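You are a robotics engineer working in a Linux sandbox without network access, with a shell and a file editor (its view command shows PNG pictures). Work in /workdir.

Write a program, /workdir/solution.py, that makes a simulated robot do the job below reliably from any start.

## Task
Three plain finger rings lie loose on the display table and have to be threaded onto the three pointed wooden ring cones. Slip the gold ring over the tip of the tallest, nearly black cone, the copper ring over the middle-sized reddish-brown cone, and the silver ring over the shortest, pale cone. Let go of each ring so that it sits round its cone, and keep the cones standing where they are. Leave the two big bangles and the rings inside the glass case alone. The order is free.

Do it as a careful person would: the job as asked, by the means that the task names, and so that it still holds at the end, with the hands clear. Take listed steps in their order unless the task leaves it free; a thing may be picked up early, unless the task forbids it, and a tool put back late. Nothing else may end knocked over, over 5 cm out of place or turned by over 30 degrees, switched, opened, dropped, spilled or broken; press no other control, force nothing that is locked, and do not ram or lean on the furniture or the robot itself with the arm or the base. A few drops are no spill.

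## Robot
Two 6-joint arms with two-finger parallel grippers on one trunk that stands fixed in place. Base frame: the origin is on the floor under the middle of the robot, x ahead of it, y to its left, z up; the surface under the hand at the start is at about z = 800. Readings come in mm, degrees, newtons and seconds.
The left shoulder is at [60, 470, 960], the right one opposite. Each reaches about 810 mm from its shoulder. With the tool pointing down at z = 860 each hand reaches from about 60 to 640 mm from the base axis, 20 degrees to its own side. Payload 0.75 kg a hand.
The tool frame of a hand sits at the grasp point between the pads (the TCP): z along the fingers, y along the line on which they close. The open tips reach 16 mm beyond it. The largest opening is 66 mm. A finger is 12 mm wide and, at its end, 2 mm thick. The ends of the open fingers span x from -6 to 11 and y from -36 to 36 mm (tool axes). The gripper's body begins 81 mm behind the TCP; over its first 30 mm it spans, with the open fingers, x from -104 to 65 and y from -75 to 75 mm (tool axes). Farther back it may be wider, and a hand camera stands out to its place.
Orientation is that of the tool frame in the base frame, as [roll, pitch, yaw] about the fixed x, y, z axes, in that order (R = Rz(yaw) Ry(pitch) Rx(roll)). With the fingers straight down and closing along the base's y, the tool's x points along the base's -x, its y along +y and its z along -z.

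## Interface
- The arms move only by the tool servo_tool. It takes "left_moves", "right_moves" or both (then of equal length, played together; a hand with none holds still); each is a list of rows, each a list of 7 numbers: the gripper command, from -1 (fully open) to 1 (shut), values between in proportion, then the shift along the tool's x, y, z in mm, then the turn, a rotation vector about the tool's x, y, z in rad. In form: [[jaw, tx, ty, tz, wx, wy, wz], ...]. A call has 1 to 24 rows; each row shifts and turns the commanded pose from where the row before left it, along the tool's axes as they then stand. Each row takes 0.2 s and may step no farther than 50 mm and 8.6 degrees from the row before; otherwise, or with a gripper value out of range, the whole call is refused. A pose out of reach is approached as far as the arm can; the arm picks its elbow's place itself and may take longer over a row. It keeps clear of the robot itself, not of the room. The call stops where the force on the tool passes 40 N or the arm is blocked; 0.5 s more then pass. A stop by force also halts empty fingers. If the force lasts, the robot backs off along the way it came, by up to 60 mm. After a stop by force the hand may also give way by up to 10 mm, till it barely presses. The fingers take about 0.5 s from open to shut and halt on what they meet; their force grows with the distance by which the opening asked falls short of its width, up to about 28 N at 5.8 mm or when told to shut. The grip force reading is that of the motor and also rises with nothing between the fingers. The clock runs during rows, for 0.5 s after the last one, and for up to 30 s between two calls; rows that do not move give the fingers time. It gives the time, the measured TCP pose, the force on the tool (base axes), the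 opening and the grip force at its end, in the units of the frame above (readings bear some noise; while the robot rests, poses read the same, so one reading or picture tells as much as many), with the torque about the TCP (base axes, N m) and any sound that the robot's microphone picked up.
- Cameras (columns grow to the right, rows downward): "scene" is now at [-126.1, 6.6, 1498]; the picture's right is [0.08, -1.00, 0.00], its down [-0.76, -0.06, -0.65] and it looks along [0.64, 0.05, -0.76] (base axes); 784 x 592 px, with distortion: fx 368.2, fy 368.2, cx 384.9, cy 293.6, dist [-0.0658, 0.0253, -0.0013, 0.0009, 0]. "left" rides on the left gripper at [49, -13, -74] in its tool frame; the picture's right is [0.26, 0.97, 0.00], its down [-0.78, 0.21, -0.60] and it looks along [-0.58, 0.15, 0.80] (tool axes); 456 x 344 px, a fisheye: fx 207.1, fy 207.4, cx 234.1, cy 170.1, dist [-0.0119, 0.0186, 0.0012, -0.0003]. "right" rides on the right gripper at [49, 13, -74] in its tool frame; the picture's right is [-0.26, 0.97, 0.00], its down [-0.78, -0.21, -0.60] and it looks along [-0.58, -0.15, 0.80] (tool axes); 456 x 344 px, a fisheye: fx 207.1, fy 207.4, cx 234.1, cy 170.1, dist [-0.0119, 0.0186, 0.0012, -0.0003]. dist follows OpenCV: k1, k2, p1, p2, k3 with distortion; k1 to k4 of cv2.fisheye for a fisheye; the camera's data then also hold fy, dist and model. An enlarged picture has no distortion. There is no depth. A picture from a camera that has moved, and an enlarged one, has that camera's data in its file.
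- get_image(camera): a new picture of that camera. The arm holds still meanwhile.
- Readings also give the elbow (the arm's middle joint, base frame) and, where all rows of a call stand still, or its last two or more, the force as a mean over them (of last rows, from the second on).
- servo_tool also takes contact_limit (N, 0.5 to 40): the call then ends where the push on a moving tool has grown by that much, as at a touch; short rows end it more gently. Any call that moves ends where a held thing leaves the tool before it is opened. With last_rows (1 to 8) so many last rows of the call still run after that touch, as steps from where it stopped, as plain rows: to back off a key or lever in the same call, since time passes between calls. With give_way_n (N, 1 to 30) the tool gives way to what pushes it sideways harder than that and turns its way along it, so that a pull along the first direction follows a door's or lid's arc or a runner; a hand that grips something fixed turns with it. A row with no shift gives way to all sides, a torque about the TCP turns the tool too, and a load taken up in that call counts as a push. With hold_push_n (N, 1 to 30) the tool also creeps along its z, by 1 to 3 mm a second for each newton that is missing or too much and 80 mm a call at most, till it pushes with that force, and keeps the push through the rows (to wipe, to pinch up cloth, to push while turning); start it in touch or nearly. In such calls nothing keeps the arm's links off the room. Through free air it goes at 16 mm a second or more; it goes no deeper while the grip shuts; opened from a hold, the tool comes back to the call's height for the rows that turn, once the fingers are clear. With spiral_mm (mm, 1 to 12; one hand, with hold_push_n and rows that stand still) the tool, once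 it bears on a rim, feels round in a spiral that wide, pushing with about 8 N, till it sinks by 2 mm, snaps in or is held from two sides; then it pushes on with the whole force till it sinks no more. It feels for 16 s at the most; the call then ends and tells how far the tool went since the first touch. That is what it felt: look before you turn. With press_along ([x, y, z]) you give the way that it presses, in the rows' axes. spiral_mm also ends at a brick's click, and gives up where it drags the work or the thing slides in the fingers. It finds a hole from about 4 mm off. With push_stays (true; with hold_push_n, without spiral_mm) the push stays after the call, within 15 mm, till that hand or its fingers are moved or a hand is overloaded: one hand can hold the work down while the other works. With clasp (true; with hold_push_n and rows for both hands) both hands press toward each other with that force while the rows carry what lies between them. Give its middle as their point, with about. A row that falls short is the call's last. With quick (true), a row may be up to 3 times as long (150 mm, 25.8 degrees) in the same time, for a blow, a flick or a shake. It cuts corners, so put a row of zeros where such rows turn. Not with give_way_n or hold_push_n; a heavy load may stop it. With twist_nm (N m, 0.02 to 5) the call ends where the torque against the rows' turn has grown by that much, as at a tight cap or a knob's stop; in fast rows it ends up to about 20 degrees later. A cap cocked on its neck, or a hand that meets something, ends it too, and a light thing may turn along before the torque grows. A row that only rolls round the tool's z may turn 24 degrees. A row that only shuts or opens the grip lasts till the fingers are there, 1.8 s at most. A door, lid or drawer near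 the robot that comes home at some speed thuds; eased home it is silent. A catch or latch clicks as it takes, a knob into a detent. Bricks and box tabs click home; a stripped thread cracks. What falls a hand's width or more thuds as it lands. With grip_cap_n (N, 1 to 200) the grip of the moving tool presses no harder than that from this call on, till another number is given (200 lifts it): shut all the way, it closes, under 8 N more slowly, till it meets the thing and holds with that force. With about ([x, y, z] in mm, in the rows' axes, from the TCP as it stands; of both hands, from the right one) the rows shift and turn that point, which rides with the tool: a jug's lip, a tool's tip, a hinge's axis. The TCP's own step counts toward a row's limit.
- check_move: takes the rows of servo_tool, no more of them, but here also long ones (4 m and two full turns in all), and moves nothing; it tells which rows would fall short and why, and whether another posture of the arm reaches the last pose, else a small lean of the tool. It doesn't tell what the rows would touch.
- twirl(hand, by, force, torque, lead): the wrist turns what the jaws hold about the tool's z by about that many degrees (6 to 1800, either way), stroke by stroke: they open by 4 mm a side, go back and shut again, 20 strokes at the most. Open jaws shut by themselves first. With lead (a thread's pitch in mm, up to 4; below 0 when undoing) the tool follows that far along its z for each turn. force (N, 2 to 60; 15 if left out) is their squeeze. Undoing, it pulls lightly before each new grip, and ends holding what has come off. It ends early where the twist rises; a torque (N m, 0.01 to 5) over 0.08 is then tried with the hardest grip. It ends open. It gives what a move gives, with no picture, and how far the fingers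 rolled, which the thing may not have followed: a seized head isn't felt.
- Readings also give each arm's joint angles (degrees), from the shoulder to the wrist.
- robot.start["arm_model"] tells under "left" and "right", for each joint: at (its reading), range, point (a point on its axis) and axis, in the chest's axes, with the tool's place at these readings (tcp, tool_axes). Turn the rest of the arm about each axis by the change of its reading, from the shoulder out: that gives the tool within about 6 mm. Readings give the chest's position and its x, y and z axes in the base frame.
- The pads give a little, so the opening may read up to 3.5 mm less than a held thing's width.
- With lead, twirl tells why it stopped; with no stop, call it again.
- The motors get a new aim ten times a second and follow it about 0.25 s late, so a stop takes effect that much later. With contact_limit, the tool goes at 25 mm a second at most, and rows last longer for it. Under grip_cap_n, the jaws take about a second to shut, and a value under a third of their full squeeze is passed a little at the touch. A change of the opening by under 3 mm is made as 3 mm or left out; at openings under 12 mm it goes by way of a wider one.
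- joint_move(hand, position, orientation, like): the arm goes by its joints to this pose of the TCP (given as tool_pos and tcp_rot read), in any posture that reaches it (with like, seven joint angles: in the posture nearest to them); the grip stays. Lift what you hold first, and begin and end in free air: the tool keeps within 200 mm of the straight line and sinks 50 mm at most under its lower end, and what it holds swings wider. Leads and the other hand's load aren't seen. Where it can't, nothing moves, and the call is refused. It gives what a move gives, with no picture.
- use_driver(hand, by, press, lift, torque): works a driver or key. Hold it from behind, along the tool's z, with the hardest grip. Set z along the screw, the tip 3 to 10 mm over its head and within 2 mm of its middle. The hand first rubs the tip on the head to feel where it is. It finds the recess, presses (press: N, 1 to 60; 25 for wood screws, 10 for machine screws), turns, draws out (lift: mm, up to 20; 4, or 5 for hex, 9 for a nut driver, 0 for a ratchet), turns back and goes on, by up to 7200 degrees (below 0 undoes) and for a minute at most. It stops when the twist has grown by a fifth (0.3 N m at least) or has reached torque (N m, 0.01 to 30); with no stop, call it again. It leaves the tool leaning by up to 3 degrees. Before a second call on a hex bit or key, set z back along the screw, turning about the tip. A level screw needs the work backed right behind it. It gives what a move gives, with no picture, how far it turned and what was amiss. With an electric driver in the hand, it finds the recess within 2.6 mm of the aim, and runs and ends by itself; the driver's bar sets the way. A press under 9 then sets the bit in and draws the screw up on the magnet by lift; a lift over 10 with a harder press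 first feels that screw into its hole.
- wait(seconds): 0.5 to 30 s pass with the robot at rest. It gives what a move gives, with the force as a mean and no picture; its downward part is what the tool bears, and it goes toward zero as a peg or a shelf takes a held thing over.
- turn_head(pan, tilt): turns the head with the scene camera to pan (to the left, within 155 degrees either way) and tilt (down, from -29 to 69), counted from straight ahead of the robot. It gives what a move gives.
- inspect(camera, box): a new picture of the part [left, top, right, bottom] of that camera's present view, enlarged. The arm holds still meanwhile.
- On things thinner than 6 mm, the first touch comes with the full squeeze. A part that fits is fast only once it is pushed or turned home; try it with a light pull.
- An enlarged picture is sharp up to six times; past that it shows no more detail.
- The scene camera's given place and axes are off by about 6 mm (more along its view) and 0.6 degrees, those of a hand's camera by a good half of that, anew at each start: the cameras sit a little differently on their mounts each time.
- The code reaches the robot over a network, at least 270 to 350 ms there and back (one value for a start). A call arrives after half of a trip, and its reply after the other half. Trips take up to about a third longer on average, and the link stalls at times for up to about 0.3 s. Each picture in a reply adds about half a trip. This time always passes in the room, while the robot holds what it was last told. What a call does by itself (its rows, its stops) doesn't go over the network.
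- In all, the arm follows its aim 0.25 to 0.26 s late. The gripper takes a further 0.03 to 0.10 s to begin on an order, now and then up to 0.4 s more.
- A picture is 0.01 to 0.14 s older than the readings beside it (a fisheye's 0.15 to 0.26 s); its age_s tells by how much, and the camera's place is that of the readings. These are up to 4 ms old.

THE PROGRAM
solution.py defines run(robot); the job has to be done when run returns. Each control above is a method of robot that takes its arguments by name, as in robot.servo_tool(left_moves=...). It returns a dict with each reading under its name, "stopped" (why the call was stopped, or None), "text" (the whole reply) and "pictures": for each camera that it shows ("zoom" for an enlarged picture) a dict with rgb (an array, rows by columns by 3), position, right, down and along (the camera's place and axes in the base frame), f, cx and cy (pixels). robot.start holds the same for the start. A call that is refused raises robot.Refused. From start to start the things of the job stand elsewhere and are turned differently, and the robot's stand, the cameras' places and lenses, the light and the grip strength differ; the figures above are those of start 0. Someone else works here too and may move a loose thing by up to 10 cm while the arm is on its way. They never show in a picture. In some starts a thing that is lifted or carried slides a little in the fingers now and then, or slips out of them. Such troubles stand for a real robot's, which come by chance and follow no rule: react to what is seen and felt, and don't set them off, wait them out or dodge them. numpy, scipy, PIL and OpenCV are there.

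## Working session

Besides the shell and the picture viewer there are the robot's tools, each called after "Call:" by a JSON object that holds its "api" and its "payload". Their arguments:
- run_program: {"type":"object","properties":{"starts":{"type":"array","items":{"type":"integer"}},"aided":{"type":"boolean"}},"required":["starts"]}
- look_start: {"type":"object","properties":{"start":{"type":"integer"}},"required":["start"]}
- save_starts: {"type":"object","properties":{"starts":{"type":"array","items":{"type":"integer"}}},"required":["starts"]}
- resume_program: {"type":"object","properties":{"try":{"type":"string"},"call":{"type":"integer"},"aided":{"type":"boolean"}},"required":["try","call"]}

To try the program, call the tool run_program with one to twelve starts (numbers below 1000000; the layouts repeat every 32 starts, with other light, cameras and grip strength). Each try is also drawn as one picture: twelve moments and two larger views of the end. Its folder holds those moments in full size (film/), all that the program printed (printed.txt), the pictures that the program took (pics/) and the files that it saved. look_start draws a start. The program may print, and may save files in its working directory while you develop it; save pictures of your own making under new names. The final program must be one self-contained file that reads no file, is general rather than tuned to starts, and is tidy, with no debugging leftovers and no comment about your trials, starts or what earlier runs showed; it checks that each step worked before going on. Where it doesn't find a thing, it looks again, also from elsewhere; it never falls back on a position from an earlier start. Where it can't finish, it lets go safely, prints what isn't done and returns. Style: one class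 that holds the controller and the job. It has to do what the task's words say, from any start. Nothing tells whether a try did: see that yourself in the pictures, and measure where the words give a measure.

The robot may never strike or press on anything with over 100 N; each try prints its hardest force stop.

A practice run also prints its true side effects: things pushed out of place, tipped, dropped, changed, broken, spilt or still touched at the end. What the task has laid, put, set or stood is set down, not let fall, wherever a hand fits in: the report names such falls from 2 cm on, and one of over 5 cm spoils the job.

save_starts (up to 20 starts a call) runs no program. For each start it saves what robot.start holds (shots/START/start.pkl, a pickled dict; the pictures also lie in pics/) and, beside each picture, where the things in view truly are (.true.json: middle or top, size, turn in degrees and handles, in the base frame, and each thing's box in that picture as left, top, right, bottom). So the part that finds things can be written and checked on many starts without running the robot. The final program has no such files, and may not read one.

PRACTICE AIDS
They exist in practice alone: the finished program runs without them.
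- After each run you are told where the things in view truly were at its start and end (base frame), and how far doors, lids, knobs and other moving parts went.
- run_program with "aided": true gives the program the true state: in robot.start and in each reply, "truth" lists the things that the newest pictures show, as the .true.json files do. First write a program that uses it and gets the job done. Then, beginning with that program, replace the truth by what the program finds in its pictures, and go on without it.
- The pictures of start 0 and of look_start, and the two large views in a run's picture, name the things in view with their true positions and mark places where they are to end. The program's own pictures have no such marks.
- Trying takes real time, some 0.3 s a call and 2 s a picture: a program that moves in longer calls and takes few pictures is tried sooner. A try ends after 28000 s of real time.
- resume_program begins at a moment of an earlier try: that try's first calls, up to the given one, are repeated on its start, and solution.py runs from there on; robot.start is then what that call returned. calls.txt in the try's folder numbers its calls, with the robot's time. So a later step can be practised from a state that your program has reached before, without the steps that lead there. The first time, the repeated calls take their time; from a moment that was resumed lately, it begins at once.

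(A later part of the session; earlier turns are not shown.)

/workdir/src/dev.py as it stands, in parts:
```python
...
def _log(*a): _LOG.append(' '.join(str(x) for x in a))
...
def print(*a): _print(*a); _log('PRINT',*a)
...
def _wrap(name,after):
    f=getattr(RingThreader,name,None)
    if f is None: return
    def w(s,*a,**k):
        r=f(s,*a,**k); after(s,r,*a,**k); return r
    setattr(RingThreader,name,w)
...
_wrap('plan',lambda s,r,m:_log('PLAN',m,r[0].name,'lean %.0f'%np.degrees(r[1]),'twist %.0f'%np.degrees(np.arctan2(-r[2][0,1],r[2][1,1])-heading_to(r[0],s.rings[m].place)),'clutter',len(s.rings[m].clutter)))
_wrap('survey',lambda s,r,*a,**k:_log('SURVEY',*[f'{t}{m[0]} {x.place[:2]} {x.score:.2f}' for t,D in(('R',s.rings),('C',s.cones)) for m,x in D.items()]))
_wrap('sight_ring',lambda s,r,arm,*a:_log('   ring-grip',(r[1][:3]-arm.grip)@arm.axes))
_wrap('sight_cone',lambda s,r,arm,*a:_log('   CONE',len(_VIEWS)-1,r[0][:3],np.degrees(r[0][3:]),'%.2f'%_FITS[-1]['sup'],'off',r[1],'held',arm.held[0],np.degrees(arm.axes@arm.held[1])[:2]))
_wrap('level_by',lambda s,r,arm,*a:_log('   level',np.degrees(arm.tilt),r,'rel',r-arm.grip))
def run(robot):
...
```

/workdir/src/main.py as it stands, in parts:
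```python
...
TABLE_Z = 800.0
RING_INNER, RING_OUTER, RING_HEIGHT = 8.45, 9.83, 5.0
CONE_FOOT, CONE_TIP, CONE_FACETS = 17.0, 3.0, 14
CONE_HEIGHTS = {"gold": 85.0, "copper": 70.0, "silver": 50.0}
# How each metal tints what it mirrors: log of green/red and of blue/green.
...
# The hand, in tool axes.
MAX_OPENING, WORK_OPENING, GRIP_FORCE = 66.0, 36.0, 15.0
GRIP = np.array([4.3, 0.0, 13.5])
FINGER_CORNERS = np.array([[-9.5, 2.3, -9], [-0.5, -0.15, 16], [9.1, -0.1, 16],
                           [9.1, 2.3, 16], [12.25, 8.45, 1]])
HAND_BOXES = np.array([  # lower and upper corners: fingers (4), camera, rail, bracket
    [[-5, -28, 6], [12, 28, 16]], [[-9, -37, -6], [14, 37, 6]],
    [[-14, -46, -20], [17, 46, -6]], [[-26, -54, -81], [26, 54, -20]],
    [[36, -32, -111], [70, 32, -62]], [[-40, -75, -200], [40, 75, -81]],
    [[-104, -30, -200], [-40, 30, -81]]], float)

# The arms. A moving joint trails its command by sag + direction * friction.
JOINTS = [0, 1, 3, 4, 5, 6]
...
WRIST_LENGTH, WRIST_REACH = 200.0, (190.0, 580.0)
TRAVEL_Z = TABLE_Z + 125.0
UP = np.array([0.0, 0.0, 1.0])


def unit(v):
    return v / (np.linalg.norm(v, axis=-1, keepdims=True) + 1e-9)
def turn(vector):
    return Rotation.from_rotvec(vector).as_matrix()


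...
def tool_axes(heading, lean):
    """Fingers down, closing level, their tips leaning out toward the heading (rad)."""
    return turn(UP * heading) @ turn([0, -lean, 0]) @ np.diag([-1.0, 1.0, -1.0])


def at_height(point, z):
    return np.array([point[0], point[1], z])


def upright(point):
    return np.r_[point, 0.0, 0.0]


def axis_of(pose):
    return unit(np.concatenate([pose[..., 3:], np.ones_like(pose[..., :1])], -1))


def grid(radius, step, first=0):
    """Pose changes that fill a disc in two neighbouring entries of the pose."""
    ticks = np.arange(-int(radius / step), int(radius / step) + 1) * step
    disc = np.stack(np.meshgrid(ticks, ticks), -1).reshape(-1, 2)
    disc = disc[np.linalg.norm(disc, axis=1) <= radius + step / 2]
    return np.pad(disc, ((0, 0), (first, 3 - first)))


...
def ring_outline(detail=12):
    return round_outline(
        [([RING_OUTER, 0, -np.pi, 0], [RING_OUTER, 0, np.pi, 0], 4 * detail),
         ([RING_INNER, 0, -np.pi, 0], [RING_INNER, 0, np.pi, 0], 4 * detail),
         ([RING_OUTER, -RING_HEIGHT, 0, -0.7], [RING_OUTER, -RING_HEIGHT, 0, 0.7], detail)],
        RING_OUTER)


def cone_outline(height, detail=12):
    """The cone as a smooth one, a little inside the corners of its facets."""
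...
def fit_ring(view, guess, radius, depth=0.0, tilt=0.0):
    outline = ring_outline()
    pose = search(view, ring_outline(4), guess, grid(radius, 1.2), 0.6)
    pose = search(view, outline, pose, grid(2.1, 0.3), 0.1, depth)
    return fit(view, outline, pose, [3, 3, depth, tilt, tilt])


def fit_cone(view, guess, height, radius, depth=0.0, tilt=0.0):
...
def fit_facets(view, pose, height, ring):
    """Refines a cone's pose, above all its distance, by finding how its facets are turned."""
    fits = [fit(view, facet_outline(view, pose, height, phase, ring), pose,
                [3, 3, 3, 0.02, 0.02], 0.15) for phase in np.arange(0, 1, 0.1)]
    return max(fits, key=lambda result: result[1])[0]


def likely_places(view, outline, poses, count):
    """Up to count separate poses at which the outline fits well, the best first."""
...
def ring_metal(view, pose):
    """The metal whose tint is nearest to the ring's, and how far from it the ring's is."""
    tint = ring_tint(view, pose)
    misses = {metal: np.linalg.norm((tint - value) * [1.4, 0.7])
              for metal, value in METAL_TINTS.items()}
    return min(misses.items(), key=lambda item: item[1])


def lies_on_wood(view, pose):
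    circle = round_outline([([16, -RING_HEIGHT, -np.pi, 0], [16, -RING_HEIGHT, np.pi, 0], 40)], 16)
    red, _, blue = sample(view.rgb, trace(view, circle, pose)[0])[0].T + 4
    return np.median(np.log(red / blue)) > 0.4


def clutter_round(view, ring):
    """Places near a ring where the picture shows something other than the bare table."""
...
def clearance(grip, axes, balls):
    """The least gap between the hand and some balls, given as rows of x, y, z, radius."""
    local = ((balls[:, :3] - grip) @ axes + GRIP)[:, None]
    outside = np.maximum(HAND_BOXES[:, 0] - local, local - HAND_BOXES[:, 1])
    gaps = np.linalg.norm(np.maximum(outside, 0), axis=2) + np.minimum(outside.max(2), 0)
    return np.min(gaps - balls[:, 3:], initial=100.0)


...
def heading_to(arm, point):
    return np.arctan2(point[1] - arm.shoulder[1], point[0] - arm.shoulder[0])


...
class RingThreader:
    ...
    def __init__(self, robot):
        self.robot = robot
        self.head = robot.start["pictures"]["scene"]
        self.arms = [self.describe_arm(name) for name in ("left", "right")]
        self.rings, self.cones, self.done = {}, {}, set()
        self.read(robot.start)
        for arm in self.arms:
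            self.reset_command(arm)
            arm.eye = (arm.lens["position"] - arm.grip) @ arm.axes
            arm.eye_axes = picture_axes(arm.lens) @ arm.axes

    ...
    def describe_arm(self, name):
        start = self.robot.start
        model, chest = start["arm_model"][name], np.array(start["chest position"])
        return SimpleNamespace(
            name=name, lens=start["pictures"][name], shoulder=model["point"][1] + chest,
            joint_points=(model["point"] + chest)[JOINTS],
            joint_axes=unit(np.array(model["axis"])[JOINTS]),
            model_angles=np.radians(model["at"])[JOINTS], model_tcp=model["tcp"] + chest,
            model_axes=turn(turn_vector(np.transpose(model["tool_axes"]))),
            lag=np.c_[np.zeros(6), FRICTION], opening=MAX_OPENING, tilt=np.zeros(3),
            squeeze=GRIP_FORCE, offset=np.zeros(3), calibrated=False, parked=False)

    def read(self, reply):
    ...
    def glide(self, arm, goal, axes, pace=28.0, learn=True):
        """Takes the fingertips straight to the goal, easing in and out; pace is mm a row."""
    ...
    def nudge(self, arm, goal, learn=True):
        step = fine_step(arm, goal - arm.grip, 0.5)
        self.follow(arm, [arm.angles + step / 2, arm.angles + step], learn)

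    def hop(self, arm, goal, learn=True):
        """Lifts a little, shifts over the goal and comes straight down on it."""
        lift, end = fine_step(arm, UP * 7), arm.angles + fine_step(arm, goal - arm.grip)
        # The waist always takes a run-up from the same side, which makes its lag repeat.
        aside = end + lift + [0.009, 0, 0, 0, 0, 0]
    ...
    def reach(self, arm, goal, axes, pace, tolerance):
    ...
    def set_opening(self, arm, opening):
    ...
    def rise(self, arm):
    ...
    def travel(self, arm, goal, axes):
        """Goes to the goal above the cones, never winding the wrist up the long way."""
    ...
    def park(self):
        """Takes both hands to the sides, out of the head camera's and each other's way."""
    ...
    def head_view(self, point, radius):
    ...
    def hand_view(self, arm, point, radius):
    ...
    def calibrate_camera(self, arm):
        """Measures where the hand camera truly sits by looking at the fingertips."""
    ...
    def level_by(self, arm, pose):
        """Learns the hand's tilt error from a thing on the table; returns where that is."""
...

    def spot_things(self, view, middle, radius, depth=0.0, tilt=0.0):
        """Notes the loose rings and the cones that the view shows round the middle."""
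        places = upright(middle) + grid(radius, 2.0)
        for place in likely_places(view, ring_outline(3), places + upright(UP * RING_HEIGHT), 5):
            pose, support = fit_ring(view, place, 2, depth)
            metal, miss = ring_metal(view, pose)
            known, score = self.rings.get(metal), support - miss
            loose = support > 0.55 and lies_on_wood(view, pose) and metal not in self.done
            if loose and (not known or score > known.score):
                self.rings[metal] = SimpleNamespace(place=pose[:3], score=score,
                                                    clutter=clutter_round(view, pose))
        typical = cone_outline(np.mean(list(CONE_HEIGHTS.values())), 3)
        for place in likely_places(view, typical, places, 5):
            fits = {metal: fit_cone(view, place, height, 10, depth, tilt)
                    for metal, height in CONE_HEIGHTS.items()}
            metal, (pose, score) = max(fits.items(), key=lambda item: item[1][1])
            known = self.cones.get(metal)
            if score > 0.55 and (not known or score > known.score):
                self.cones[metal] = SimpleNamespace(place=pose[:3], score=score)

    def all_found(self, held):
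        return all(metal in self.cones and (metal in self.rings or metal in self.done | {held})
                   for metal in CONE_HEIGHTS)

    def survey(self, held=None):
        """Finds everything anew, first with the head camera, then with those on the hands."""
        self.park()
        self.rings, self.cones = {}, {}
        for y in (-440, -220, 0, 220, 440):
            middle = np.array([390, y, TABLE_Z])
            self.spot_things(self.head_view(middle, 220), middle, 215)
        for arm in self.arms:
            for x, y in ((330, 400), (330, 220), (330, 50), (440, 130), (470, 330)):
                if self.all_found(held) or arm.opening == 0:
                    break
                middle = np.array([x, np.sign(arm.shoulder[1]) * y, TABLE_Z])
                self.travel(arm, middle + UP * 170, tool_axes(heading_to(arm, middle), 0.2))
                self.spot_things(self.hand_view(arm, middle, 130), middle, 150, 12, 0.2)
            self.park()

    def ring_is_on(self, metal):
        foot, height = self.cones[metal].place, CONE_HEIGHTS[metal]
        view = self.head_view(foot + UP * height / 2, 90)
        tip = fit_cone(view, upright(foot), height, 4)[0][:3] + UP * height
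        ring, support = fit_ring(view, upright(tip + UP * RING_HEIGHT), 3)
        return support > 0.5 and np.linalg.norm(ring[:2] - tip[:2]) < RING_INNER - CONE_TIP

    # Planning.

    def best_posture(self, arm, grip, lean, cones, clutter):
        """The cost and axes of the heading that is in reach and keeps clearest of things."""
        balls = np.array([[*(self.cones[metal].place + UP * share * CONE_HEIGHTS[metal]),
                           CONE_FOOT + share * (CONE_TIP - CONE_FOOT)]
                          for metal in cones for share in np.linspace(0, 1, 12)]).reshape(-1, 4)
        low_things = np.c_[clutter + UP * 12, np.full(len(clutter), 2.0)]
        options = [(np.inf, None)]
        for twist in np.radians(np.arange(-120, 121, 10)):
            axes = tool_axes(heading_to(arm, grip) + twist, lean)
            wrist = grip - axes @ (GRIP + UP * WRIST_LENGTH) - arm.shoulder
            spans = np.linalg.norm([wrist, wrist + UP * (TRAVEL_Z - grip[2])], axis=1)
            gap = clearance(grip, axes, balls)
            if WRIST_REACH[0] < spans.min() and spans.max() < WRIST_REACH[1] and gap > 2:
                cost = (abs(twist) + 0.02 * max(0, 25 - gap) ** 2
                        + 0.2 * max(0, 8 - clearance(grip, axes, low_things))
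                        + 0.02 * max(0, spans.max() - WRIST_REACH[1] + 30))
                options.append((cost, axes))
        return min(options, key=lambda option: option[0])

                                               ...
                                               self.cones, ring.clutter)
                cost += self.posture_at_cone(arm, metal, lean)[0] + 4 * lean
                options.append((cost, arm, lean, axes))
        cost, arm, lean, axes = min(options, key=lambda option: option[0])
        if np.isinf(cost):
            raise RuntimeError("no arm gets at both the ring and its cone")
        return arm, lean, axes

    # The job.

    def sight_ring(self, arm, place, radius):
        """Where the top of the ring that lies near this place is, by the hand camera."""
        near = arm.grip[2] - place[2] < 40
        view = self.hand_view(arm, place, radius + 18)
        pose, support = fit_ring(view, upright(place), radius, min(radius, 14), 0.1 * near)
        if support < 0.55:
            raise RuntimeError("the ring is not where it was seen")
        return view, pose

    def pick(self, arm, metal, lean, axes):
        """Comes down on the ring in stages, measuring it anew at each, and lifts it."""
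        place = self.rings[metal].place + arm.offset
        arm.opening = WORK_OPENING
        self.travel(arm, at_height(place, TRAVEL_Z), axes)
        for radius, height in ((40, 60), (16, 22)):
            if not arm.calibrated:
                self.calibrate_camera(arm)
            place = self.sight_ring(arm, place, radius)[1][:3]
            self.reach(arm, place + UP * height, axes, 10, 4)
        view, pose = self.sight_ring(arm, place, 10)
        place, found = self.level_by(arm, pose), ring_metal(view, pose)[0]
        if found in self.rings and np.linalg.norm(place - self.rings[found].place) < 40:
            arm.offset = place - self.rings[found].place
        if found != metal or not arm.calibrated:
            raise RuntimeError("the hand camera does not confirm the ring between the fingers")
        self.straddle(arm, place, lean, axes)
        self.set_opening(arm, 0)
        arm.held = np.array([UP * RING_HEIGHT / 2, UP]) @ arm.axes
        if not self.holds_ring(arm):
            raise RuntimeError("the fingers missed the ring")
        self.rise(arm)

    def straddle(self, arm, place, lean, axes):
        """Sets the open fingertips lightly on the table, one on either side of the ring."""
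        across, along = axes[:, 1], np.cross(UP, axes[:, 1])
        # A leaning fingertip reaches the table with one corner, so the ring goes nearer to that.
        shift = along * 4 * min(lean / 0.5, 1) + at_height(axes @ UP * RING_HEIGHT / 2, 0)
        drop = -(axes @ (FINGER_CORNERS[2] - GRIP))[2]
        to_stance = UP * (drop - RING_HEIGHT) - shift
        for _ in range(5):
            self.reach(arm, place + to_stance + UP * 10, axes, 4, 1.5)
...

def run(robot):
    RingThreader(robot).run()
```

Call:
{"api": "run_program", "payload": {"starts": [0,1]}}

```text
start 0: the program ran to its end; ended at 608 s after 297 calls; force stops 0; side effects: wide ring tipped; wide ring was dropped, not set down; picture: runs/016_start0/film.png
truly, at the start (base frame, mm): plain ring middle [277.0, 258.0, 802.0], turned 36.0 degrees; ring cone middle [253.0, 373.0, 842.0], turned 170.0 degrees; plain ring middle [374.0, 73.0, 802.0], turned -41.0 degrees; ring cone middle [395.0, 165.0, 835.0], turned 64.0 degrees; plain ring middle [354.0, -44.0, 802.0], turned 49.0 degrees; ring cone middle [448.0, 36.0, 825.0], turned 47.0 degrees; jewellery tray middle [522.0, -160.0, 808.0], turned -90.0 degrees; copper bangle middle [520.0, 270.0, 806.0], turned -90.0 degrees; silver bangle middle [520.0, 370.0, 806.0], turned -90.0 degrees; ring box lid middle [525.0, 490.0, 829.0], turned -96.0 degrees; round palm bag middle [714.0, 31.0, 819.0], turned -90.0 degrees; ring box middle [525.0, 490.0, 816.0], turned -96.0 degrees; ring box lid middle [525.0, 580.0, 829.0], turned -82.0 degrees
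truly, at the end (base frame, mm): plain ring middle [253.0, 372.0, 887.0], turned 60.0 degrees; ring cone middle [254.0, 372.0, 842.0], turned 169.0 degrees; plain ring middle [389.0, 184.0, 810.0], turned 10.0 degrees; ring cone middle [395.0, 165.0, 835.0], turned 64.0 degrees; plain ring middle [447.0, 36.0, 852.0], turned 54.0 degrees; ring cone middle [448.0, 36.0, 825.0], turned 47.0 degrees; ring box lid middle [525.0, 490.0, 829.0], turned -96.0 degrees; ring box middle [525.0, 490.0, 816.0], turned -96.0 degrees; sponge middle [520.0, -400.0, 816.0]; ring box lid middle [525.0, 580.0, 829.0], turned -82.0 degrees; earring card middle [520.0, -530.0, 803.0], turned -96.0 degrees; silver bangle middle [520.0, 370.0, 806.0], turned -90.0 degrees; ring box middle [525.0, 580.0, 816.0], turned -82.0 degrees; card wallet middle [520.0, -660.0, 804.0], turned -83.0 degrees; copper bangle middle [520.0, 270.0, 806.0], turned -90.0 degrees
silver the cone is not where it was seen

start 1: the program ran to its end; ended at 670 s after 332 calls; force stops 0; side effects: none; picture: runs/016_start1/film.png
truly, at the start (base frame, mm): plain ring middle [392.0, 51.0, 802.0], turned 147.0 degrees; ring cone middle [434.0, 241.0, 842.0], turned 177.0 degrees; plain ring middle [265.0, 6.0, 802.0], turned -33.0 degrees; ring cone middle [477.0, -19.0, 835.0], turned 88.0 degrees; plain ring middle [253.0, -114.0, 802.0], turned -100.0 degrees; ring cone middle [281.0, -232.0, 825.0], turned 137.0 degrees; jewellery tray middle [522.0, -160.0, 808.0], turned -90.0 degrees; copper bangle middle [520.0, 78.0, 806.0], turned -90.0 degrees; sponge middle [520.0, -400.0, 816.0]; silver bangle middle [520.0, 178.0, 806.0], turned -90.0 degrees; ring box lid middle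 [525.0, 298.0, 829.0], turned -96.0 degrees; ring box middle [525.0, 298.0, 816.0], turned -96.0 degrees
truly, at the end (base frame, mm): plain ring middle [434.0, 241.0, 887.0], turned 159.0 degrees; ring cone middle [435.0, 241.0, 842.0], turned 177.0 degrees; plain ring middle [476.0, -20.0, 872.0], turned -61.0 degrees; ring cone middle [477.0, -19.0, 835.0], turned 88.0 degrees; plain ring middle [279.0, -231.0, 852.0], turned -105.0 degrees; ring cone middle [282.0, -231.0, 825.0], turned 136.0 degrees; ring box lid middle [525.0, 388.0, 829.0], turned -82.0 degrees; sponge middle [520.0, -400.0, 816.0]; earring card middle [520.0, -530.0, 803.0], turned -96.0 degrees; ring box middle [525.0, 388.0, 816.0], turned -82.0 degrees; ring box lid middle [525.0, 298.0, 829.0], turned -96.0 degrees; ring box middle [525.0, 298.0, 816.0], turned -96.0 degrees; card wallet middle [520.0, -660.0, 804.0], turned -83.0 degrees; silver bangle middle [520.0, 178.0, 806.0], turned -90.0 degrees; jewellery tray middle [522.0, -160.0, 808.0], turned -90.0 degrees
silver the ring is not where it was seen
```

```bash
cd /workdir; grep -h "REL\|PRINT\|PLAN\|TEXT" runs/016_*/log.txt | cut -c1-200
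```

```text
PLAN silver left lean 20 twist 0 clutter 0
REL 50.0 lean 21 4 -2.5 n 3 off [ 1.1  0.1 -0.3] -> [ 1.2  0.1 -0.4] 0.96 tilt [-0.  0.] slid [-0.   0.   0.1] rt [0.  0.2] arm [-0.7  0.5 -2.9]
REL 50.0 lean 21 15 -1.5 n 0 off [ 1.1  0.5 -0.3] -> [ 1.   0.6 -0.2] 0.95 tilt [ 0. -0.] slid [-0.  0. -0.] rt [ 0.2 -0.2] arm [-0.6  0.2 -0.3]
REL 50.0 lean 21 4 -2.5 n 0 off [ 1.1  0.1 -0.3] -> [ 1.1  0.  -0.3] 0.99 tilt [ 0. -0.] slid [-0.4  0.  -1.4] rt [ 0.1 -0.1] arm [-0.2 -0.2  0. ]
REL 50.0 lean 20 15 -1.5 n 0 off [ 0.5 -0.1 -0.3] -> [ 0.6 -0.2 -0.3] 0.97 tilt [ 0.1 -0. ] slid [ 0.   0.  -0.1] rt [ 0.1 -0.5] arm [-1.2  0.3 -2.7]
PRINT silver the cone is not where it was seen
PLAN copper left lean 0 twist -10 clutter 1
REL 70.0 lean 1 4 -2.5 n 1 off [ 0.7  0.4 -0.4] -> [ 0.8  0.4 -0.5] 0.95 tilt [ 0.1 -0. ] slid [ 0.1 -0.  -0.3] rt [ 0.2 -0.1] arm [ 0.2 -0.1 -0.3]
REL 70.0 lean 1 15 -1.5 n 0 off [ 1.  -0.  -0.5] -> [ 0.9 -0.  -0.4] 0.95 tilt [ 0.1 -0. ] slid [-0.  0.  0.] rt [ 0.  -0.4] arm [-0.5  0.4 -1.4]
REL 70.0 lean 1 4 -2.5 n 0 off [ 0.5 -0.3 -0.5] -> [ 0.6 -0.3 -0.5] 0.97 tilt [0. 0.] slid [ 0.   0.  -0.4] rt [ 0.3 -0.2] arm [-0.7  0.6 -1.2]
REL 70.0 lean 1 15 -1.5 n 0 off [ 0.2 -0.2 -0.5] -> [ 0.2 -0.2 -0.5] 0.96 tilt [0. 0.] slid [ 0.  -0.   0.1] rt [ 0.1 -0.4] arm [0. 0. 0.]
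REL 70.0 lean 1 4 -0.5 n 0 off [-0.2  0.2  0.1] -> [-0.2  0.2 -0.5] 0.96 tilt [-0.1  0. ] slid [ 0.1  0.  -0.1] rt [ 0.2 -0.5] arm [ 0.   0.  -0.3]
REL 70.0 lean 1 15 0 n 0 off [-1.   0.4 -0. ] -> [-1.   0.4 -0.5] 0.96 tilt [ 0. -0.] slid [-0.  0.  0.] rt [-1.7 -0.1] arm [0. 0. 0.]
REL 70.0 lean 1 4 2 n 0 off [0.2 0.2 1.7] -> [ 0.2  0.3 -0.6] 0.97 tilt [ 0. -0.] slid [-0.   0.   0.1] rt [ 0.1 -0.1] arm [0. 0. 0.]
REL 70.0 lean 1 15 2 n 0 off [-0.2  0.8  1.7] -> [ 5.   3.3 -0.7] 0.09 tilt [-0.1 -0. ] slid [ 0.   0.  -0.1] rt [-0.4 -1.5] arm [ 1.  -0.1 -0.3]
PLAN gold left lean 0 twist 0 clutter 0
REL 85.0 lean 1 4 -2.5 n 0 off [ 0.5  0.3 -0.4] -> [ 0.4  0.3 -0.3] 0.92 tilt [-0.  0.] slid [ 0.3  0.1 -2.3] rt [ 0.2 -0. ] arm [-0.7 -0.4 -0.7]
REL 85.0 lean 1 15 -1.5 n 0 off [-0.  -0.8 -0.4] -> [ 0.2 -0.9 -0.6] 0.94 tilt [ 0.4 -0.1] slid [-0.  -0.  -0.1] rt [ 0.3 -0.3] arm [-0.7 -0.8 -0.2]
REL 85.0 lean 2 4 -2.5 n 0 off [-0.5 -0.9 -0.5] -> [-1.1 -0.8  0.5] 0.95 tilt [-0.2  0. ] slid [ 0.2  0.  -1.3] rt [ 0. -0.] arm [-0.5 -0.1 -0.4]
REL 85.0 lean 2 15 -1.5 n 5 off [ 0.  -1.2 -0.5] -> [-0.2 -1.3  0.1] 0.94 tilt [ 0.1 -0.1] slid [-0.  -0.   0.1] rt [ 0.3 -0.3] arm [-0.8 -0.8 -0.6]
REL 85.0 lean 3 4 -0.5 n 1 off [ 0.  -0.5 -0.2] -> [-0.4 -1.  -0.1] 0.94 tilt [-0.   0.1] slid [-0.  -0.   0.1] rt [0.  0.2] arm [-0.4 -0.5 -0.1]
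REL 85.0 lean 3 15 0 n 0 off [-0.7 -0.5  0.2] -> [-0.5 -0.5 -0.4] 0.93 tilt [ 0.1 -0.1] slid [ 0.   0.  -0.1] rt [0.3 0.2] arm [0.2 0.3 0.1]
REL 85.0 lean 3 4 2 n 0 off [ 0.2 -1.3  2.4] -> [ 0.2 -0.8 -0.1] 0.97 tilt [-0.1 -0. ] slid [ 0.  0. -0.] rt [-0.  -0.1] arm [ 0.1  0.5 -0.1]
REL 85.0 lean 3 15 2 n 0 off [-0.1 -0.2  2.2] -> [-0.7 -1.  -0.1] 0.96 tilt [ 0. -0.] slid [ 0.1 -0.  -0.2] rt [0.6 0. ] arm [-0.4 -0.5 -0.1]
PLAN silver right lean 0 twist 0 clutter 31
PRINT silver the ring is not where it was seen
PLAN copper right lean 25 twist 0 clutter 0
REL 70.0 lean 25 4 -2.5 n 0 off [-0.2  1.  -0.2] -> [-0.1  1.2 -0.4] 0.96 tilt [-0. -0.] slid [-0.  0. -1.] rt [0.4 0.6] arm [-0.5 -0.3 -0.7]
REL 70.0 lean 25 15 -1.5 n 0 off [0.5 0.8 1. ] -> [ 0.7  0.9 -0.4] 0.94 tilt [-0.  -0.1] slid [ 0.1  0.1 -0.3] rt [0.1 0.5] arm [ 0.7 -1.2 -2.5]
REL 70.0 lean 25 4 -2.5 n 0 off [ 0.2  0.9 -0.4] -> [ 0.4  0.9 -0.4] 0.95 tilt [0.1 0.1] slid [ 0.   0.1 -0.5] rt [0.2 0.4] arm [ 0.4 -0.4  0. ]
REL 70.0 lean 24 15 -1.5 n 0 off [-0.1  1.2 -0.1] -> [ 0.1  1.4 -0.5] 0.96 tilt [0.1 0.1] slid [ 0.1  0.  -0.2] rt [ 1.1 -0.4] arm [0. 0. 0.]
REL 70.0 lean 24 4 -0.5 n 0 off [-0.1  1.   0.4] -> [-0.   1.  -0.5] 0.98 tilt [0. 0.] slid [-0.  -0.   0.1] rt [0.8 0.1] arm [-0.1 -0.1 -0.2]
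REL 70.0 lean 24 15 0 n 0 off [-1.  -0.3 -0.3] -> [-0.7 -0.1 -0.3] 0.96 tilt [0.5 0.5] slid [ 0.1  0.  -0.2] rt [0.8 0.5] arm [0. 0. 0.]
REL 70.0 lean 24 4 2 n 0 off [-0.7 -0.7  1.4] -> [-0.7 -0.7 -0.3] 1.00 tilt [-0.1 -0.1] slid [ 0.2  0.1 -0.3] rt [0.6 0.2] arm [ 0.  -0.1  0. ]
REL 70.0 lean 24 15 2 n 0 off [-0.3 -0.3  0.8] -> [-0.4 -0.4 -0.3] 0.98 tilt [-0.1 -0.1] slid [ 0.1  0.  -0.2] rt [ 2.1 -0.1] arm [0. 0. 0.]
PLAN gold left lean 5 twist -0 clutter 0
REL 85.0 lean 6 4 -2.5 n 0 off [-0.6 -0.8  0.1] -> [-0.7 -0.9  0.1] 0.94 tilt [ 0.1 -0.3] slid [ 0.1 -0.  -0.6] rt [ 0.2 -0.3] arm [-0.4  0.7 -2.6]
REL 85.0 lean 5 15 -1.5 n 3 off [-1.  -0.8 -0.2] -> [-1.2 -0.7  0.1] 0.96 tilt [-0.2 -0. ] slid [-0.  0.  0.] rt [1.  0.8] arm [-0.1 -0.  -1.4]
REL 85.0 lean 6 4 -2.5 n 0 off [-0.7 -0.1  0.1] -> [-0.6 -0.2 -0.2] 0.99 tilt [ 0.1 -0. ] slid [ 0.1 -0.  -2.9] rt [0.5 0.4] arm [ 0.3  0.9 -0.3]
REL 85.0 lean 6 15 -1.5 n 0 off [ 0.4  0.7 -0.1] -> [ 0.6  0.5 -0.3] 1.00 tilt [ 0.4 -0.1] slid [-0. -0.  0.] rt [0.2 1. ] arm [-0.2  0.6 -0.7]
REL 85.0 lean 6 4 -0.5 n 0 off [-0.6  0.3  0.2] -> [-0.6  0.3 -0.3] 0.98 tilt [ 0.  -0.1] slid [ 0.  0. -0.] rt [1.4 1.2] arm [ 0.4 -0.3 -0. ]
REL 85.0 lean 7 15 0 n 1 off [ 0.1  0.8 -0.1] -> [ 0.2  0.7 -0.3] 0.97 tilt [ 0. -0.] slid [ 0.1 -0.  -0.1] rt [0.3 0.1] arm [ 0.2 -0.1 -0.2]
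REL 85.0 lean 6 4 2 n 2 off [-0.2  0.3  1.6] -> [-0.2  0.3 -0.1] 0.98 tilt [-0.1  0. ] slid [-0.   0.  -0.1] rt [ 0.7 -0. ] arm [-0.1  0.2 -0.5]
REL 85.0 lean 5 15 2 n 0 off [-0.4  0.2  1.1] -> [-0.6  0.3 -0. ] 0.97 tilt [-0.2  0. ] slid [ 0.   0.  -0.1] rt [ 0.5 -0.4] arm [-0.2  0.1 -0.4]
PLAN silver right lean 0 twist -0 clutter 0
REL 50.0 lean 2 4 -2.5 n 0 off [-0.3  0.8 -0.4] -> [-0.3  0.7 -0.4] 0.99 tilt [0. 0.] slid [ 0.   0.  -1.7] rt [-0.2  0. ] arm [-0.1 -0.1 -0.1]
REL 50.0 lean 2 15 -1.5 n 1 off [-0.6  0.2 -0.4] -> [-0.6  0.3 -0.3] 0.98 tilt [0. 0.] slid [-0.   0.  -0.2] rt [-0.4  0.2] arm [ 0.5 -0.2 -0.4]
REL 50.0 lean 3 4 -2.5 n 2 off [-1.   0.3 -0.3] -> [-1.   0.3 -0.2] 0.95 tilt [0. 0.] slid [ 0.1  0.  -1.7] rt [-0.1  0.1] arm [-0.4 -0.7 -2. ]
REL 50.0 lean 3 15 -1.5 n 1 off [-0.4  0.7 -0.3] -> [-0.4  0.8 -0.4] 1.00 tilt [0.1 0. ] slid [ 0.  -0.  -0.1] rt [-0.1  0. ] arm [-0.8  0.2 -1.4]
REL 50.0 lean 3 4 -0.5 n 5 off [-2.5  0.1 -0.4] -> [-2.5  0.1 -0.3] 0.96 tilt [0. 0.] slid [ 0.1 -0.  -0.9] rt [-0.2  0.2] arm [-0.2 -0.2 -0.1]
```

```bash
cd /workdir && grep -B14 "PRINT silver the cone" runs/016_start0/log.txt | cut -c1-170; grep "hop\|CONE" runs/016_start1/log.txt | tail -14 | cut -c1-170; grep -h "sight_cone fit_cone" runs/016_*/log.txt | awk '{print $NF}' | sort -n | tr '\n' ' ' | cut -c1-200; echo; grep -h "sight_cone fit_ring" runs/016_*/log.txt | awk '{print $NF}' | sort -n | tr '\n' ' ' | cut -c1-300; tail -1 runs/016_*/log.txt
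```

```text
REL 50.0 lean 20 15 -1.5 n 0 off [ 0.5 -0.1 -0.3] -> [ 0.6 -0.2 -0.3] 0.97 tilt [ 0.1 -0. ] slid [ 0.   0.  -0.1] rt [ 0.1 -0.5] arm [-1.2  0.3 -2.7]
  opening 0 19.7 3.4 [446.9  40.5 851.2]
  161.1 nudge _set l [446.9  40.5 856.2] err [-0.6  0.  -1.2] F [-8.  6. -6.] w 19.7
   fit 33 sight_cone fit_ring [446.3  40.9 862.5] [ 0.2 -1.9] 0.37
   fit 33 sight_cone fit_ring [454.6  42.2 853. ] [ 29.7 -30.6] 0.37
   fit 33 sight_cone fit_ring [450.5  36.5 854.8] [ 17.7 -20.7] 0.35
   fit 33 sight_cone fit_ring [452.4  35.2 854.1] [ 14.1 -11.5] 0.35
   fit 33 sight_cone fit_ring [448.3  38.4 861. ] [ 0.2 -1. ] 0.98
   fit 33 sight_cone fit_ring [448.4  38.4 861. ] [ 0.1 -1. ] 0.97
   fit 33 sight_cone fit_ring [453.2  33.8 855.5] [-1.6  2.2] 0.57
   fit 33 sight_cone fit_ring [452.3  34.6 856.3] [-6.3 10.9] 0.41
   fit 33 sight_cone fit_ring [453.6  33.5 854. ] [-19.3  19.2] 0.24
   fit 33 sight_cone fit_ring [452.6  34.1 853.9] [-30.9  28.4] 0.36
   fit 33 sight_cone fit_cone [450.   38.8 801.1] [-0.2  0.2] 0.49
PRINT silver the cone is not where it was seen
  629.6 hop _set r [ 278.6 -228.3  854.8] err [-0.7  1.5  1.5] F [7. 6. 3.] w 19.6
   CONE 137 [ 279.1 -227.8  800.4] [ 0. -0.] 0.84 off [-0.6  1.5  4.4] held [-0.9  0.  -3.6] [0.6 1. ]
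  634.0 hop _set r [ 278.5 -228.3  851.4] err [-1.6  0.7  0. ] F [5. 6. 3.] w 19.6
   CONE 138 [ 279.3 -228.   800.3] [-0.1  0.1] 0.81 off [-1.7  0.8 -0.3] held [-1.  -0.1 -3.6] [ 0.2 -0.6]
  638.3 hop _set r [ 278.5 -228.4  851.2] err [-2.1  0.3 -0.1] F [7. 8. 4.] w 19.6
   CONE 139 [ 279.3 -227.9  800.4] [-0.   0.1] 0.80 off [-2.2  0.2 -0.3] held [-0.9  0.  -4. ] [-0.   0.2]
  642.6 hop _set r [ 278.6 -228.3  850.9] err [-1.6 -0.2 -0.3] F [7. 9. 4.] w 19.6
   CONE 140 [ 279.2 -227.8  800.4] [-0.  0.] 0.78 off [-1.6 -0.4 -0.3] held [-0.8  0.  -4.5] [0.  0.2]
  647.0 hop _set r [ 278.7 -228.1  850.4] err [-2.  -0.5 -0.6] F [7. 8. 6.] w 19.6
   CONE 141 [ 279.3 -228.   800.4] [-0.   0.1] 0.82 off [-2.3 -0.6 -0.2] held [-0.6  0.  -5.4] [0.1 0.4]
  651.3 hop _set r [ 279.  -228.   849.5] err [-2.9  0.5 -0.2] F [ 6. 11.  4.] w 19.6
   CONE 142 [ 279.3 -227.5  800.7] [-0.1  0. ] 0.86 off [-2.9  0.  -0.4] held [-0.5  0.  -6. ] [-0.1  0.2]
  655.7 hop _set r [ 279.  -227.5  849.1] err [-2.   0.3 -1. ] F [ 8. 10.  2.] w 19.6
   CONE 143 [ 279.7 -227.4  800.5] [-0.1  0. ] 0.79 off [-2.5  0.1 -0.4] held [-0.4  0.  -7. ] [-0.1  0.1]
0.49 0.55 0.73 0.75 0.75 0.75 0.76 0.76 0.76 0.77 0.77 0.77 0.77 0.78 0.78 0.78 0.78 0.78 0.78 0.78 0.79 0.79 0.79 0.79 0.79 0.79 0.79 0.79 0.80 0.80 0.80 0.80 0.80 0.80 0.80 0.80 0.81 0.81 0.81 0.81 

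0.24 0.35 0.35 0.35 0.36 0.36 0.36 0.37 0.37 0.41 0.41 0.41 0.45 0.45 0.47 0.49 0.49 0.50 0.51 0.55 0.55 0.55 0.57 0.57 0.60 0.60 0.61 0.63 0.63 0.73 0.83 0.84 0.85 0.85 0.85 0.86 0.86 0.86 0.86 0.86 0.87 0.87 0.87 0.87 0.87 0.87 0.88 0.88 0.88 0.88 0.89 0.89 0.89 0.89 0.89 0.89 0.89 0.90 0.90 0.90 tail: option used in invalid context -- 1
```

```bash
cd /workdir && python - <<'E'
s=open('src/main.py').read()
def cut(s,a,b,new=''):
    i=s.index(a); j=s.index(b,i); return s[:i]+new+s[j:]
s=s.replace('{"gold": 85.0, "copper": 70.0, "silver": 50.0}','{"silver": 50.0, "copper": 70.0, "gold": 85.0}')
s=s.replace('MAX_OPENING, WORK_OPENING, GRIP_FORCE = 66.0, 36.0, 15.0','MAX_OPENING, WORK_OPENING = 66.0, 36.0\nFIRM_SQUEEZE, LIGHT_SQUEEZE = 15.0, 4.0')
s=cut(s,'HAND_BOXES =','# The arms.','''HAND_BOXES = np.array([  # corners of one half of it: the open finger (4), camera, rail, bracket
    [[-5, 18, 6], [12, 28, 16]], [[-9, 18, -6], [14, 37, 6]],
    [[-14, 19, -20], [17, 46, -6]], [[-26, 19, -81], [26, 54, -20]],
    [[36, -32, -111], [70, 32, -62]], [[-40, -75, -200], [40, 75, -81]],
    [[-104, -30, -200], [-40, 30, -81]]], float)

''')
s=s.replace('''    outside = np.maximum(HAND_BOXES''','''    local[..., 1] = np.abs(local[..., 1])
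    outside = np.maximum(HAND_BOXES''')
s=s.replace('squeeze=GRIP_FORCE','squeeze=FIRM_SQUEEZE')
s=s.replace('self.rings, self.cones, self.done = {}, {}, set()','self.rings, self.cones, self.done = {}, {}, set()\n        self.load, self.empty_places = None, []')
s=cut(s,'    def spot_things','    # Planning.','''    def spot_things(self, view, middle, radius, depth=0.0, tilt=0.0):
        """Notes the loose rings and the cones that the view shows round the middle."""
        places = upright(middle) + grid(radius, 2.0)
        for place in likely_places(view, ring_outline(3), places + upright(UP * RING_HEIGHT), 5):
            pose, support = fit_ring(view, place, 2, depth)
            metal, miss = ring_metal(view, pose)
            visits = sum(np.linalg.norm(pose[:3] - empty) < 12 for empty in self.empty_places)
            known, score = self.rings.get(metal), support - miss - 0.15 * visits
            if score > (known.score if known else 0.48) and lies_on_wood(view, pose):
                self.rings[metal] = SimpleNamespace(place=pose[:3], score=score,
                                                    clutter=clutter_round(view, pose))
        typical = cone_outline(np.mean(list(CONE_HEIGHTS.values())), 3)
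        for place in likely_places(view, typical, places, 5):
            fits = {metal: fit_cone(view, place, height, 10, depth, tilt)
                    for metal, height in CONE_HEIGHTS.items()}
            metal, (pose, score) = max(fits.items(), key=lambda item: item[1][1])
            known = self.cones.get(metal)
            if score > (known.score if known else 0.65):
                self.cones[metal] = SimpleNamespace(place=pose[:3], score=score)

    def wears_ring(self, metal):
        foot, height = self.cones[metal].place, CONE_HEIGHTS[metal]
        view = self.head_view(foot + UP * height / 2, 90)
        tip = fit_cone(view, upright(foot), height, 15)[0][:3] + UP * height
        ring, support = fit_ring(view, upright(tip + UP * RING_HEIGHT), 3)
        return support > 0.5 and np.linalg.norm(ring[:2] - tip[:2]) < RING_INNER - CONE_TIP

    def all_found(self):
        rings = {*self.rings, *self.done, self.load and self.load.metal}
        return all(metal in self.cones and metal in rings for metal in CONE_HEIGHTS)

    def survey(self):
        """Finds everything anew, with the head camera and, if need be, with those on the hands."""
        self.park()
        if self.load and self.load.arm.width < 3:
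            self.load = None
        self.rings, self.cones = {}, {}
        for y in (-440, -220, 0, 220, 440):
            middle = np.array([390, y, TABLE_Z])
            self.spot_things(self.head_view(middle, 220), middle, 215)
        self.done = set(filter(self.wears_ring, self.cones))
        for arm in self.arms:
            for x, y in ((330, 400), (330, 220), (330, 50), (440, 130), (470, 330)):
                if self.all_found() or self.load:
                    break
                middle = np.array([x, np.sign(arm.shoulder[1]) * y, TABLE_Z])
                arm.opening = MAX_OPENING
                self.travel(arm, middle + UP * 170, tool_axes(heading_to(arm, middle), 0.2))
                self.spot_things(self.hand_view(arm, middle, 130), middle, 150, 12, 0.1)
            self.park()

''')
s=cut(s,'    def best_posture','    # The job.','''    def best_posture(self, arm, grip, lean, cones, clutter=()):
        """The cost and axes of the heading that is in reach and keeps clearest of things."""
        radii = np.r_[np.linspace(CONE_FOOT, CONE_TIP, 12)[:-1], RING_OUTER]
        balls = [[*(self.cones[metal].place + UP * z), radius] for metal in cones
                 for z, radius in zip(np.linspace(0, CONE_HEIGHTS[metal] - 3, 12), radii)]
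        low_things = [[*(point + UP * 12), 2.0] for point in clutter]
        options = [(np.inf, None)]
        for twist in np.radians(np.arange(-120, 121, 10)):
            axes = tool_axes(heading_to(arm, grip) + twist, lean)
            wrist = grip - axes @ (GRIP + UP * WRIST_LENGTH) - arm.shoulder
            spans = np.linalg.norm([wrist, wrist + UP * (TRAVEL_Z - grip[2])], axis=1)
            gap = clearance(grip, axes, balls)
            if WRIST_REACH[0] < spans.min() and spans.max() < WRIST_REACH[1] and gap > 2:
                cost = (abs(twist) + 0.02 * max(0, 25 - gap) ** 2
                        + 0.2 * max(0, 8 - clearance(grip, axes, low_things))
                        + 0.02 * max(0, spans.max() - WRIST_REACH[1] + 30))
                options.append((cost, axes))
        return min(options, key=lambda option: option[0])

    def posture_at_cone(self, arm, metal, lean):
        tip = self.cones[metal].place + UP * CONE_HEIGHTS[metal]
        return self.best_posture(arm, tip, lean, set(self.cones) - {metal})

    def plan(self, metal):
        """Picks an arm, and one lean for both ends of the trip so that the ring stays level.

        An arm that gets at the ring alone will do: it then brings the ring part of the way.
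        """
        ring, options = self.rings[metal], []
        for arm in self.arms:
            for lean in np.radians(np.arange(0, 41, 5)):
                cost, axes = self.best_posture(arm, ring.place - UP * RING_HEIGHT / 2, lean,
                                               self.cones, ring.clutter)
                cost += min(self.posture_at_cone(arm, metal, lean)[0], 10) + 4 * lean
                options.append((cost, arm, lean, axes))
        cost, arm, lean, axes = min(options, key=lambda option: option[0])
        if np.isinf(cost):
            raise RuntimeError("neither hand gets at the ring")
        return arm, lean, axes

''')
s=cut(s,'    def sight_ring','def run(robot)','''    def sight_ring(self, arm, place, radius):
        """The pose of the ring that lies near this place, by the hand camera, and the view."""
        near = arm.grip[2] - place[2] < 40
        view = self.hand_view(arm, place, radius + 18)
        pose, support = fit_ring(view, upright(place), radius, min(radius, 14), 0.1 * near)
        if support < 0.55:
            raise RuntimeError("the ring is not where it was seen")
        return pose, view

    def pick(self, metal):
        """Comes down on the ring in stages, measuring it anew at each, and lifts it."""
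        arm, lean, axes = self.plan(metal)
        seen = self.rings[metal].place
        place = seen + arm.offset
        arm.opening, arm.squeeze = WORK_OPENING, FIRM_SQUEEZE
        self.travel(arm, at_height(place, TRAVEL_Z), axes)
        self.empty_places.append(seen)
        for radius, height in ((40, 60), (16, 22)):
            if not arm.calibrated:
                self.calibrate_camera(arm)
            place = self.sight_ring(arm, place, radius)[0][:3]
            self.reach(arm, place + UP * height, axes, 10, 4)
        pose, view = self.sight_ring(arm, place, 10)
        if ring_metal(view, pose)[0] != metal or not arm.calibrated:
            raise RuntimeError("the hand camera does not confirm the ring between the fingers")
        place = self.level_by(arm, pose)
        arm.offset = place - seen
        self.straddle(arm, place, lean, axes)
        self.set_opening(arm, 0)
        if abs(arm.width - 2 * RING_OUTER) > 3:
            self.set_opening(arm, WORK_OPENING)
            raise RuntimeError("the fingers missed the ring")
        self.load = SimpleNamespace(arm=arm, metal=metal, source=seen, trips=0, lean=lean,
                                    top=UP @ arm.axes * RING_HEIGHT / 2, axis=UP @ arm.axes)
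        self.rise(arm)

    def straddle(self, arm, place, lean, axes):
        """Sets the open fingertips lightly on the table, one on either side of the ring."""
        across, along = axes[:, 1], np.cross(UP, axes[:, 1])
        # A leaning fingertip reaches the table with one corner, so the ring goes nearer to that.
        shift = along * 4 * min(lean / 0.5, 1) + at_height(axes @ UP * RING_HEIGHT / 2, 0)
        drop = -(axes @ (FINGER_CORNERS[2] - GRIP))[2]
        to_stance = UP * (drop - RING_HEIGHT) - shift
        for _ in range(5):
            self.reach(arm, place + to_stance + UP * 10, axes, 4, 1.5)
            place = self.sight_ring(arm, place, 5)[0][:3]
            self.glide(arm, place + to_stance - UP, axes, 2, learn=False)
            for _ in range(4):
                place = self.sight_ring(arm, place, 5)[0][:3]
                miss = arm.grip - place - to_stance
                if abs(miss @ along) > 2 or abs(miss @ across) > 4:
                    break
                if miss[2] < 1.4:
                    return
                self.nudge(arm, arm.grip - UP * (miss[2] + 1), learn=False)
        raise RuntimeError("the fingertips did not come down beside the ring")

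    def sight_load(self, view):
        """The pose of the ring in the fingers, sought more widely if it has slid."""
        load, arm = self.load, self.load.arm
        top, axis = arm.grip + arm.axes @ load.top, arm.axes @ load.axis
        pose, support = fit_ring(view, np.r_[top, axis[:2] / axis[2]], 2, 3, 0.05)
        if support < 0.8:
            along = np.cross(UP, arm.axes[:, 1])[:2]
            fits = [fit_ring(view, np.r_[top, along * slope], 8, 8, 0.1)
                    for slope in np.tan(np.radians(np.arange(-36, 37, 9)))]
            pose, support = max([(pose, support), *fits], key=lambda result: result[1])
        if support < 0.55:
            raise RuntimeError("the ring does not sit properly in the fingers")
        load.top, load.axis = (pose[:3] - arm.grip) @ arm.axes, axis_of(pose) @ arm.axes
        load.lean = np.arctan2(-load.axis[0], -load.axis[2])
        return pose

    def sight_cone(self, arm, foot, height, radius):
        """The cone's pose, and where the held ring's underside is, counted from the cone's tip."""
        view = self.hand_view(arm, [foot, arm.grip], radius + 17)
        ring = self.sight_load(view)
        cone, support = fit_cone(view, upright(foot), height, radius, min(radius, 14), radius / 300)
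        if support < 0.58:
            raise RuntimeError("the cone is not where it was seen")
        cone = fit_facets(view, cone, height, ring)
        return cone, ring[:3] - axis_of(ring) * RING_HEIGHT - cone[:3] - axis_of(cone) * height

    def threading_axes(self):
        """The hand's axes that hold the ring level over its cone, however it has slid."""
        load = self.load
        axes = self.posture_at_cone(load.arm, load.metal, load.lean)[1]
        if axes is None:
            load.trips = MAX_TRIPS
            raise RuntimeError("the hand does not get at the cone with this hold")
        return turn(np.cross(axes @ load.axis, UP)) @ axes

    def thread(self):
        """Centres the held ring over its cone, lowers it until the cone bears it and lets go."""
        load, arm = self.load, self.load.arm
        height, foot = CONE_HEIGHTS[load.metal], self.cones[load.metal].place + arm.offset
        load.trips += 1
        self.sight_load(self.hand_view(arm, arm.grip, 26))
        self.travel(arm, at_height(foot, TRAVEL_Z), self.threading_axes())
        radius = 30
        for _ in range(16):
            cone, offset = self.sight_cone(arm, foot, height, radius)
            aside, gap = np.linalg.norm(offset[:2]), offset[2]
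            slope = np.linalg.norm(arm.axes @ load.axis - axis_of(cone))
            if aside < 1.2 and gap < 0.4 and slope < 0.06 and np.linalg.norm(cone[3:]) < 0.017:
                self.let_go()
                return
            if gap > 2:
                foot = self.level_by(arm, cone)
            if aside > 6 or gap > 16 or slope >= 0.06:
                if gap < 6:
                    self.nudge(arm, arm.grip + UP * 8)
                axes, radius = self.threading_axes(), 9
                self.reach(arm, foot + UP * (height + RING_HEIGHT + 10) - axes @ load.top, axes, 6, 3)
            else:
                # In a light grip the ring slides up the fingers before it can tilt the cone.
                arm.squeeze, radius = LIGHT_SQUEEZE, 5
                self.hop(arm, arm.grip - offset + UP * (3.5 if gap > 6 or aside > 2.2 else -1.5))
        raise RuntimeError("the ring does not come to rest over the tip")

    def put_down(self):
        """Lays the held ring on a free spot, as near as may be to halfway to its cone."""
        load, arm = self.load, self.load.arm
        ends = np.array([load.source, self.cones.get(load.metal, SimpleNamespace(place=load.source)).place])
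        things = np.array([thing.place for thing in [*self.cones.values(), *self.rings.values()]])
        for shift in sorted(grid(300, 10)[:, :3], key=np.linalg.norm):
            spot = at_height(ends.mean(0), TABLE_Z + RING_HEIGHT) + shift
            if abs(shift[0]) > np.ptp(ends[:, 0]) / 2 or any(np.linalg.norm(spot - thing) < 55 for thing in things):
                continue
            axes = self.best_posture(arm, spot, np.clip(load.lean, 0, 0.7), self.cones)[1]
            if axes is not None:
                break
        else:
            raise RuntimeError("there is no free spot for the ring")
        goal = spot + arm.offset - axes @ load.top
        self.travel(arm, at_height(goal, TRAVEL_Z), axes)
        self.reach(arm, goal + UP * 15, axes, 10, 2)
        arm.squeeze = LIGHT_SQUEEZE
        self.glide(arm, goal - UP * 3, axes, 2, learn=False)
        self.let_go()

    def let_go(self):
        arm, self.load = self.load.arm, None
        self.set_opening(arm, WORK_OPENING)
        self.rise(arm)

    def advance(self, metal):
        """Takes this ring as far toward its cone as it can go in one trip."""
        if self.load and (self.load.trips >= MAX_TRIPS or metal not in self.cones):
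            self.put_down()
        elif self.load:
            self.thread()
        elif metal in self.rings and metal in self.cones:
            self.pick(metal)
            self.thread()
        else:
            raise RuntimeError(f"the {metal} ring or its cone is nowhere to be seen")

    def attempt(self, step, *arguments):
        """Runs a step and tells whether it worked."""
        try:
            step(*arguments)
            return True
        except (RuntimeError, np.linalg.LinAlgError, self.robot.Refused) as trouble:
            print(f"Trouble: {trouble}.")
            return False

    def run(self):
        self.robot.turn_head(pan=0, tilt=55)
        self.head = self.robot.get_image(camera="scene")["pictures"]["scene"]
        tries = dict.fromkeys(CONE_HEIGHTS, 0)
        while any(self.attempt(self.survey) for _ in range(3)):
            waiting = [metal for metal in tries if metal not in self.done and tries[metal] < MAX_TRIES]
            metal = self.load.metal if self.load else min(waiting, key=tries.get, default=None)
            if metal not in waiting:
                break
            tries[metal] += 1
            self.attempt(self.advance, metal)
        if self.load:
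            self.attempt(self.put_down)
        self.attempt(self.park)
        for metal in CONE_HEIGHTS:
            print(f"Done: the {metal} ring is on its cone." if metal in self.done
                  else f"Not done: the {metal} ring is not on its cone.")


''')
s=s.replace('UP = np.array([0.0, 0.0, 1.0])','UP = np.array([0.0, 0.0, 1.0])\n\n# How often a ring is tried in all, and how often with one hold on it.\nMAX_TRIES, MAX_TRIPS = 8, 3')
s=s.replace('''    local = ((balls[:, :3] - grip)''','''    balls = np.reshape(balls, (-1, 4))
    local = ((balls[:, :3] - grip)''')
open('src/main.py','w').write(s)
d=open('src/dev.py').read()
d=d.replace("(r[1][:3]-arm.grip)@arm.axes","(r[0][:3]-arm.grip)@arm.axes").replace("arm.held[0],np.degrees(arm.axes@arm.held[1])","s.load.top,np.degrees(arm.axes@s.load.axis)")
d=d.replace("_log('SURVEY',","_log('SURVEY',sorted(s.done),")
d=d.replace("_wrap('level_by'","_wrap('let_go',lambda s,r:_log('LETGO'))\n_wrap('level_by'")
open('src/dev.py','w').write(d)
E
cat src/main.py src/dev.py > solution.py; python -m pyflakes src/main.py 2>&1 | head; python t1.py | head -3 | cut -c1-200; nproc
```

```text
python3.13: No module named pyflakes
006_start1 4.8 s (591, 784, 3) 1.5607476171886776 Rc [264.   1.] 0.93 Rs [ 253. -119.] 0.88 Rg [391.  47.] 0.91 Cc [477. -22.] 0.97 Cs [ 283. -238.] 0.88 Cg [431. 238.] 0.98
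    [(529, -522, 0.55, 0.07, -0.01), (527, -547, 0.51, -0.01, -0.03), (264, 1, 0.96, -0.38, -0.48), (253, -119, 0.92, 0.01, 0.0), (391, 46, 0.54, -0.18, -0.72), (597, -101, 0.49, 0.0, 0.0), (599, -145
    [0.98, 0.97, 0.97, 0.88, 0.7, 0.65, 0.59, 0.58, 0.58, 0.55, 0.47, 0.47, 0.4, 0.4]
2
```

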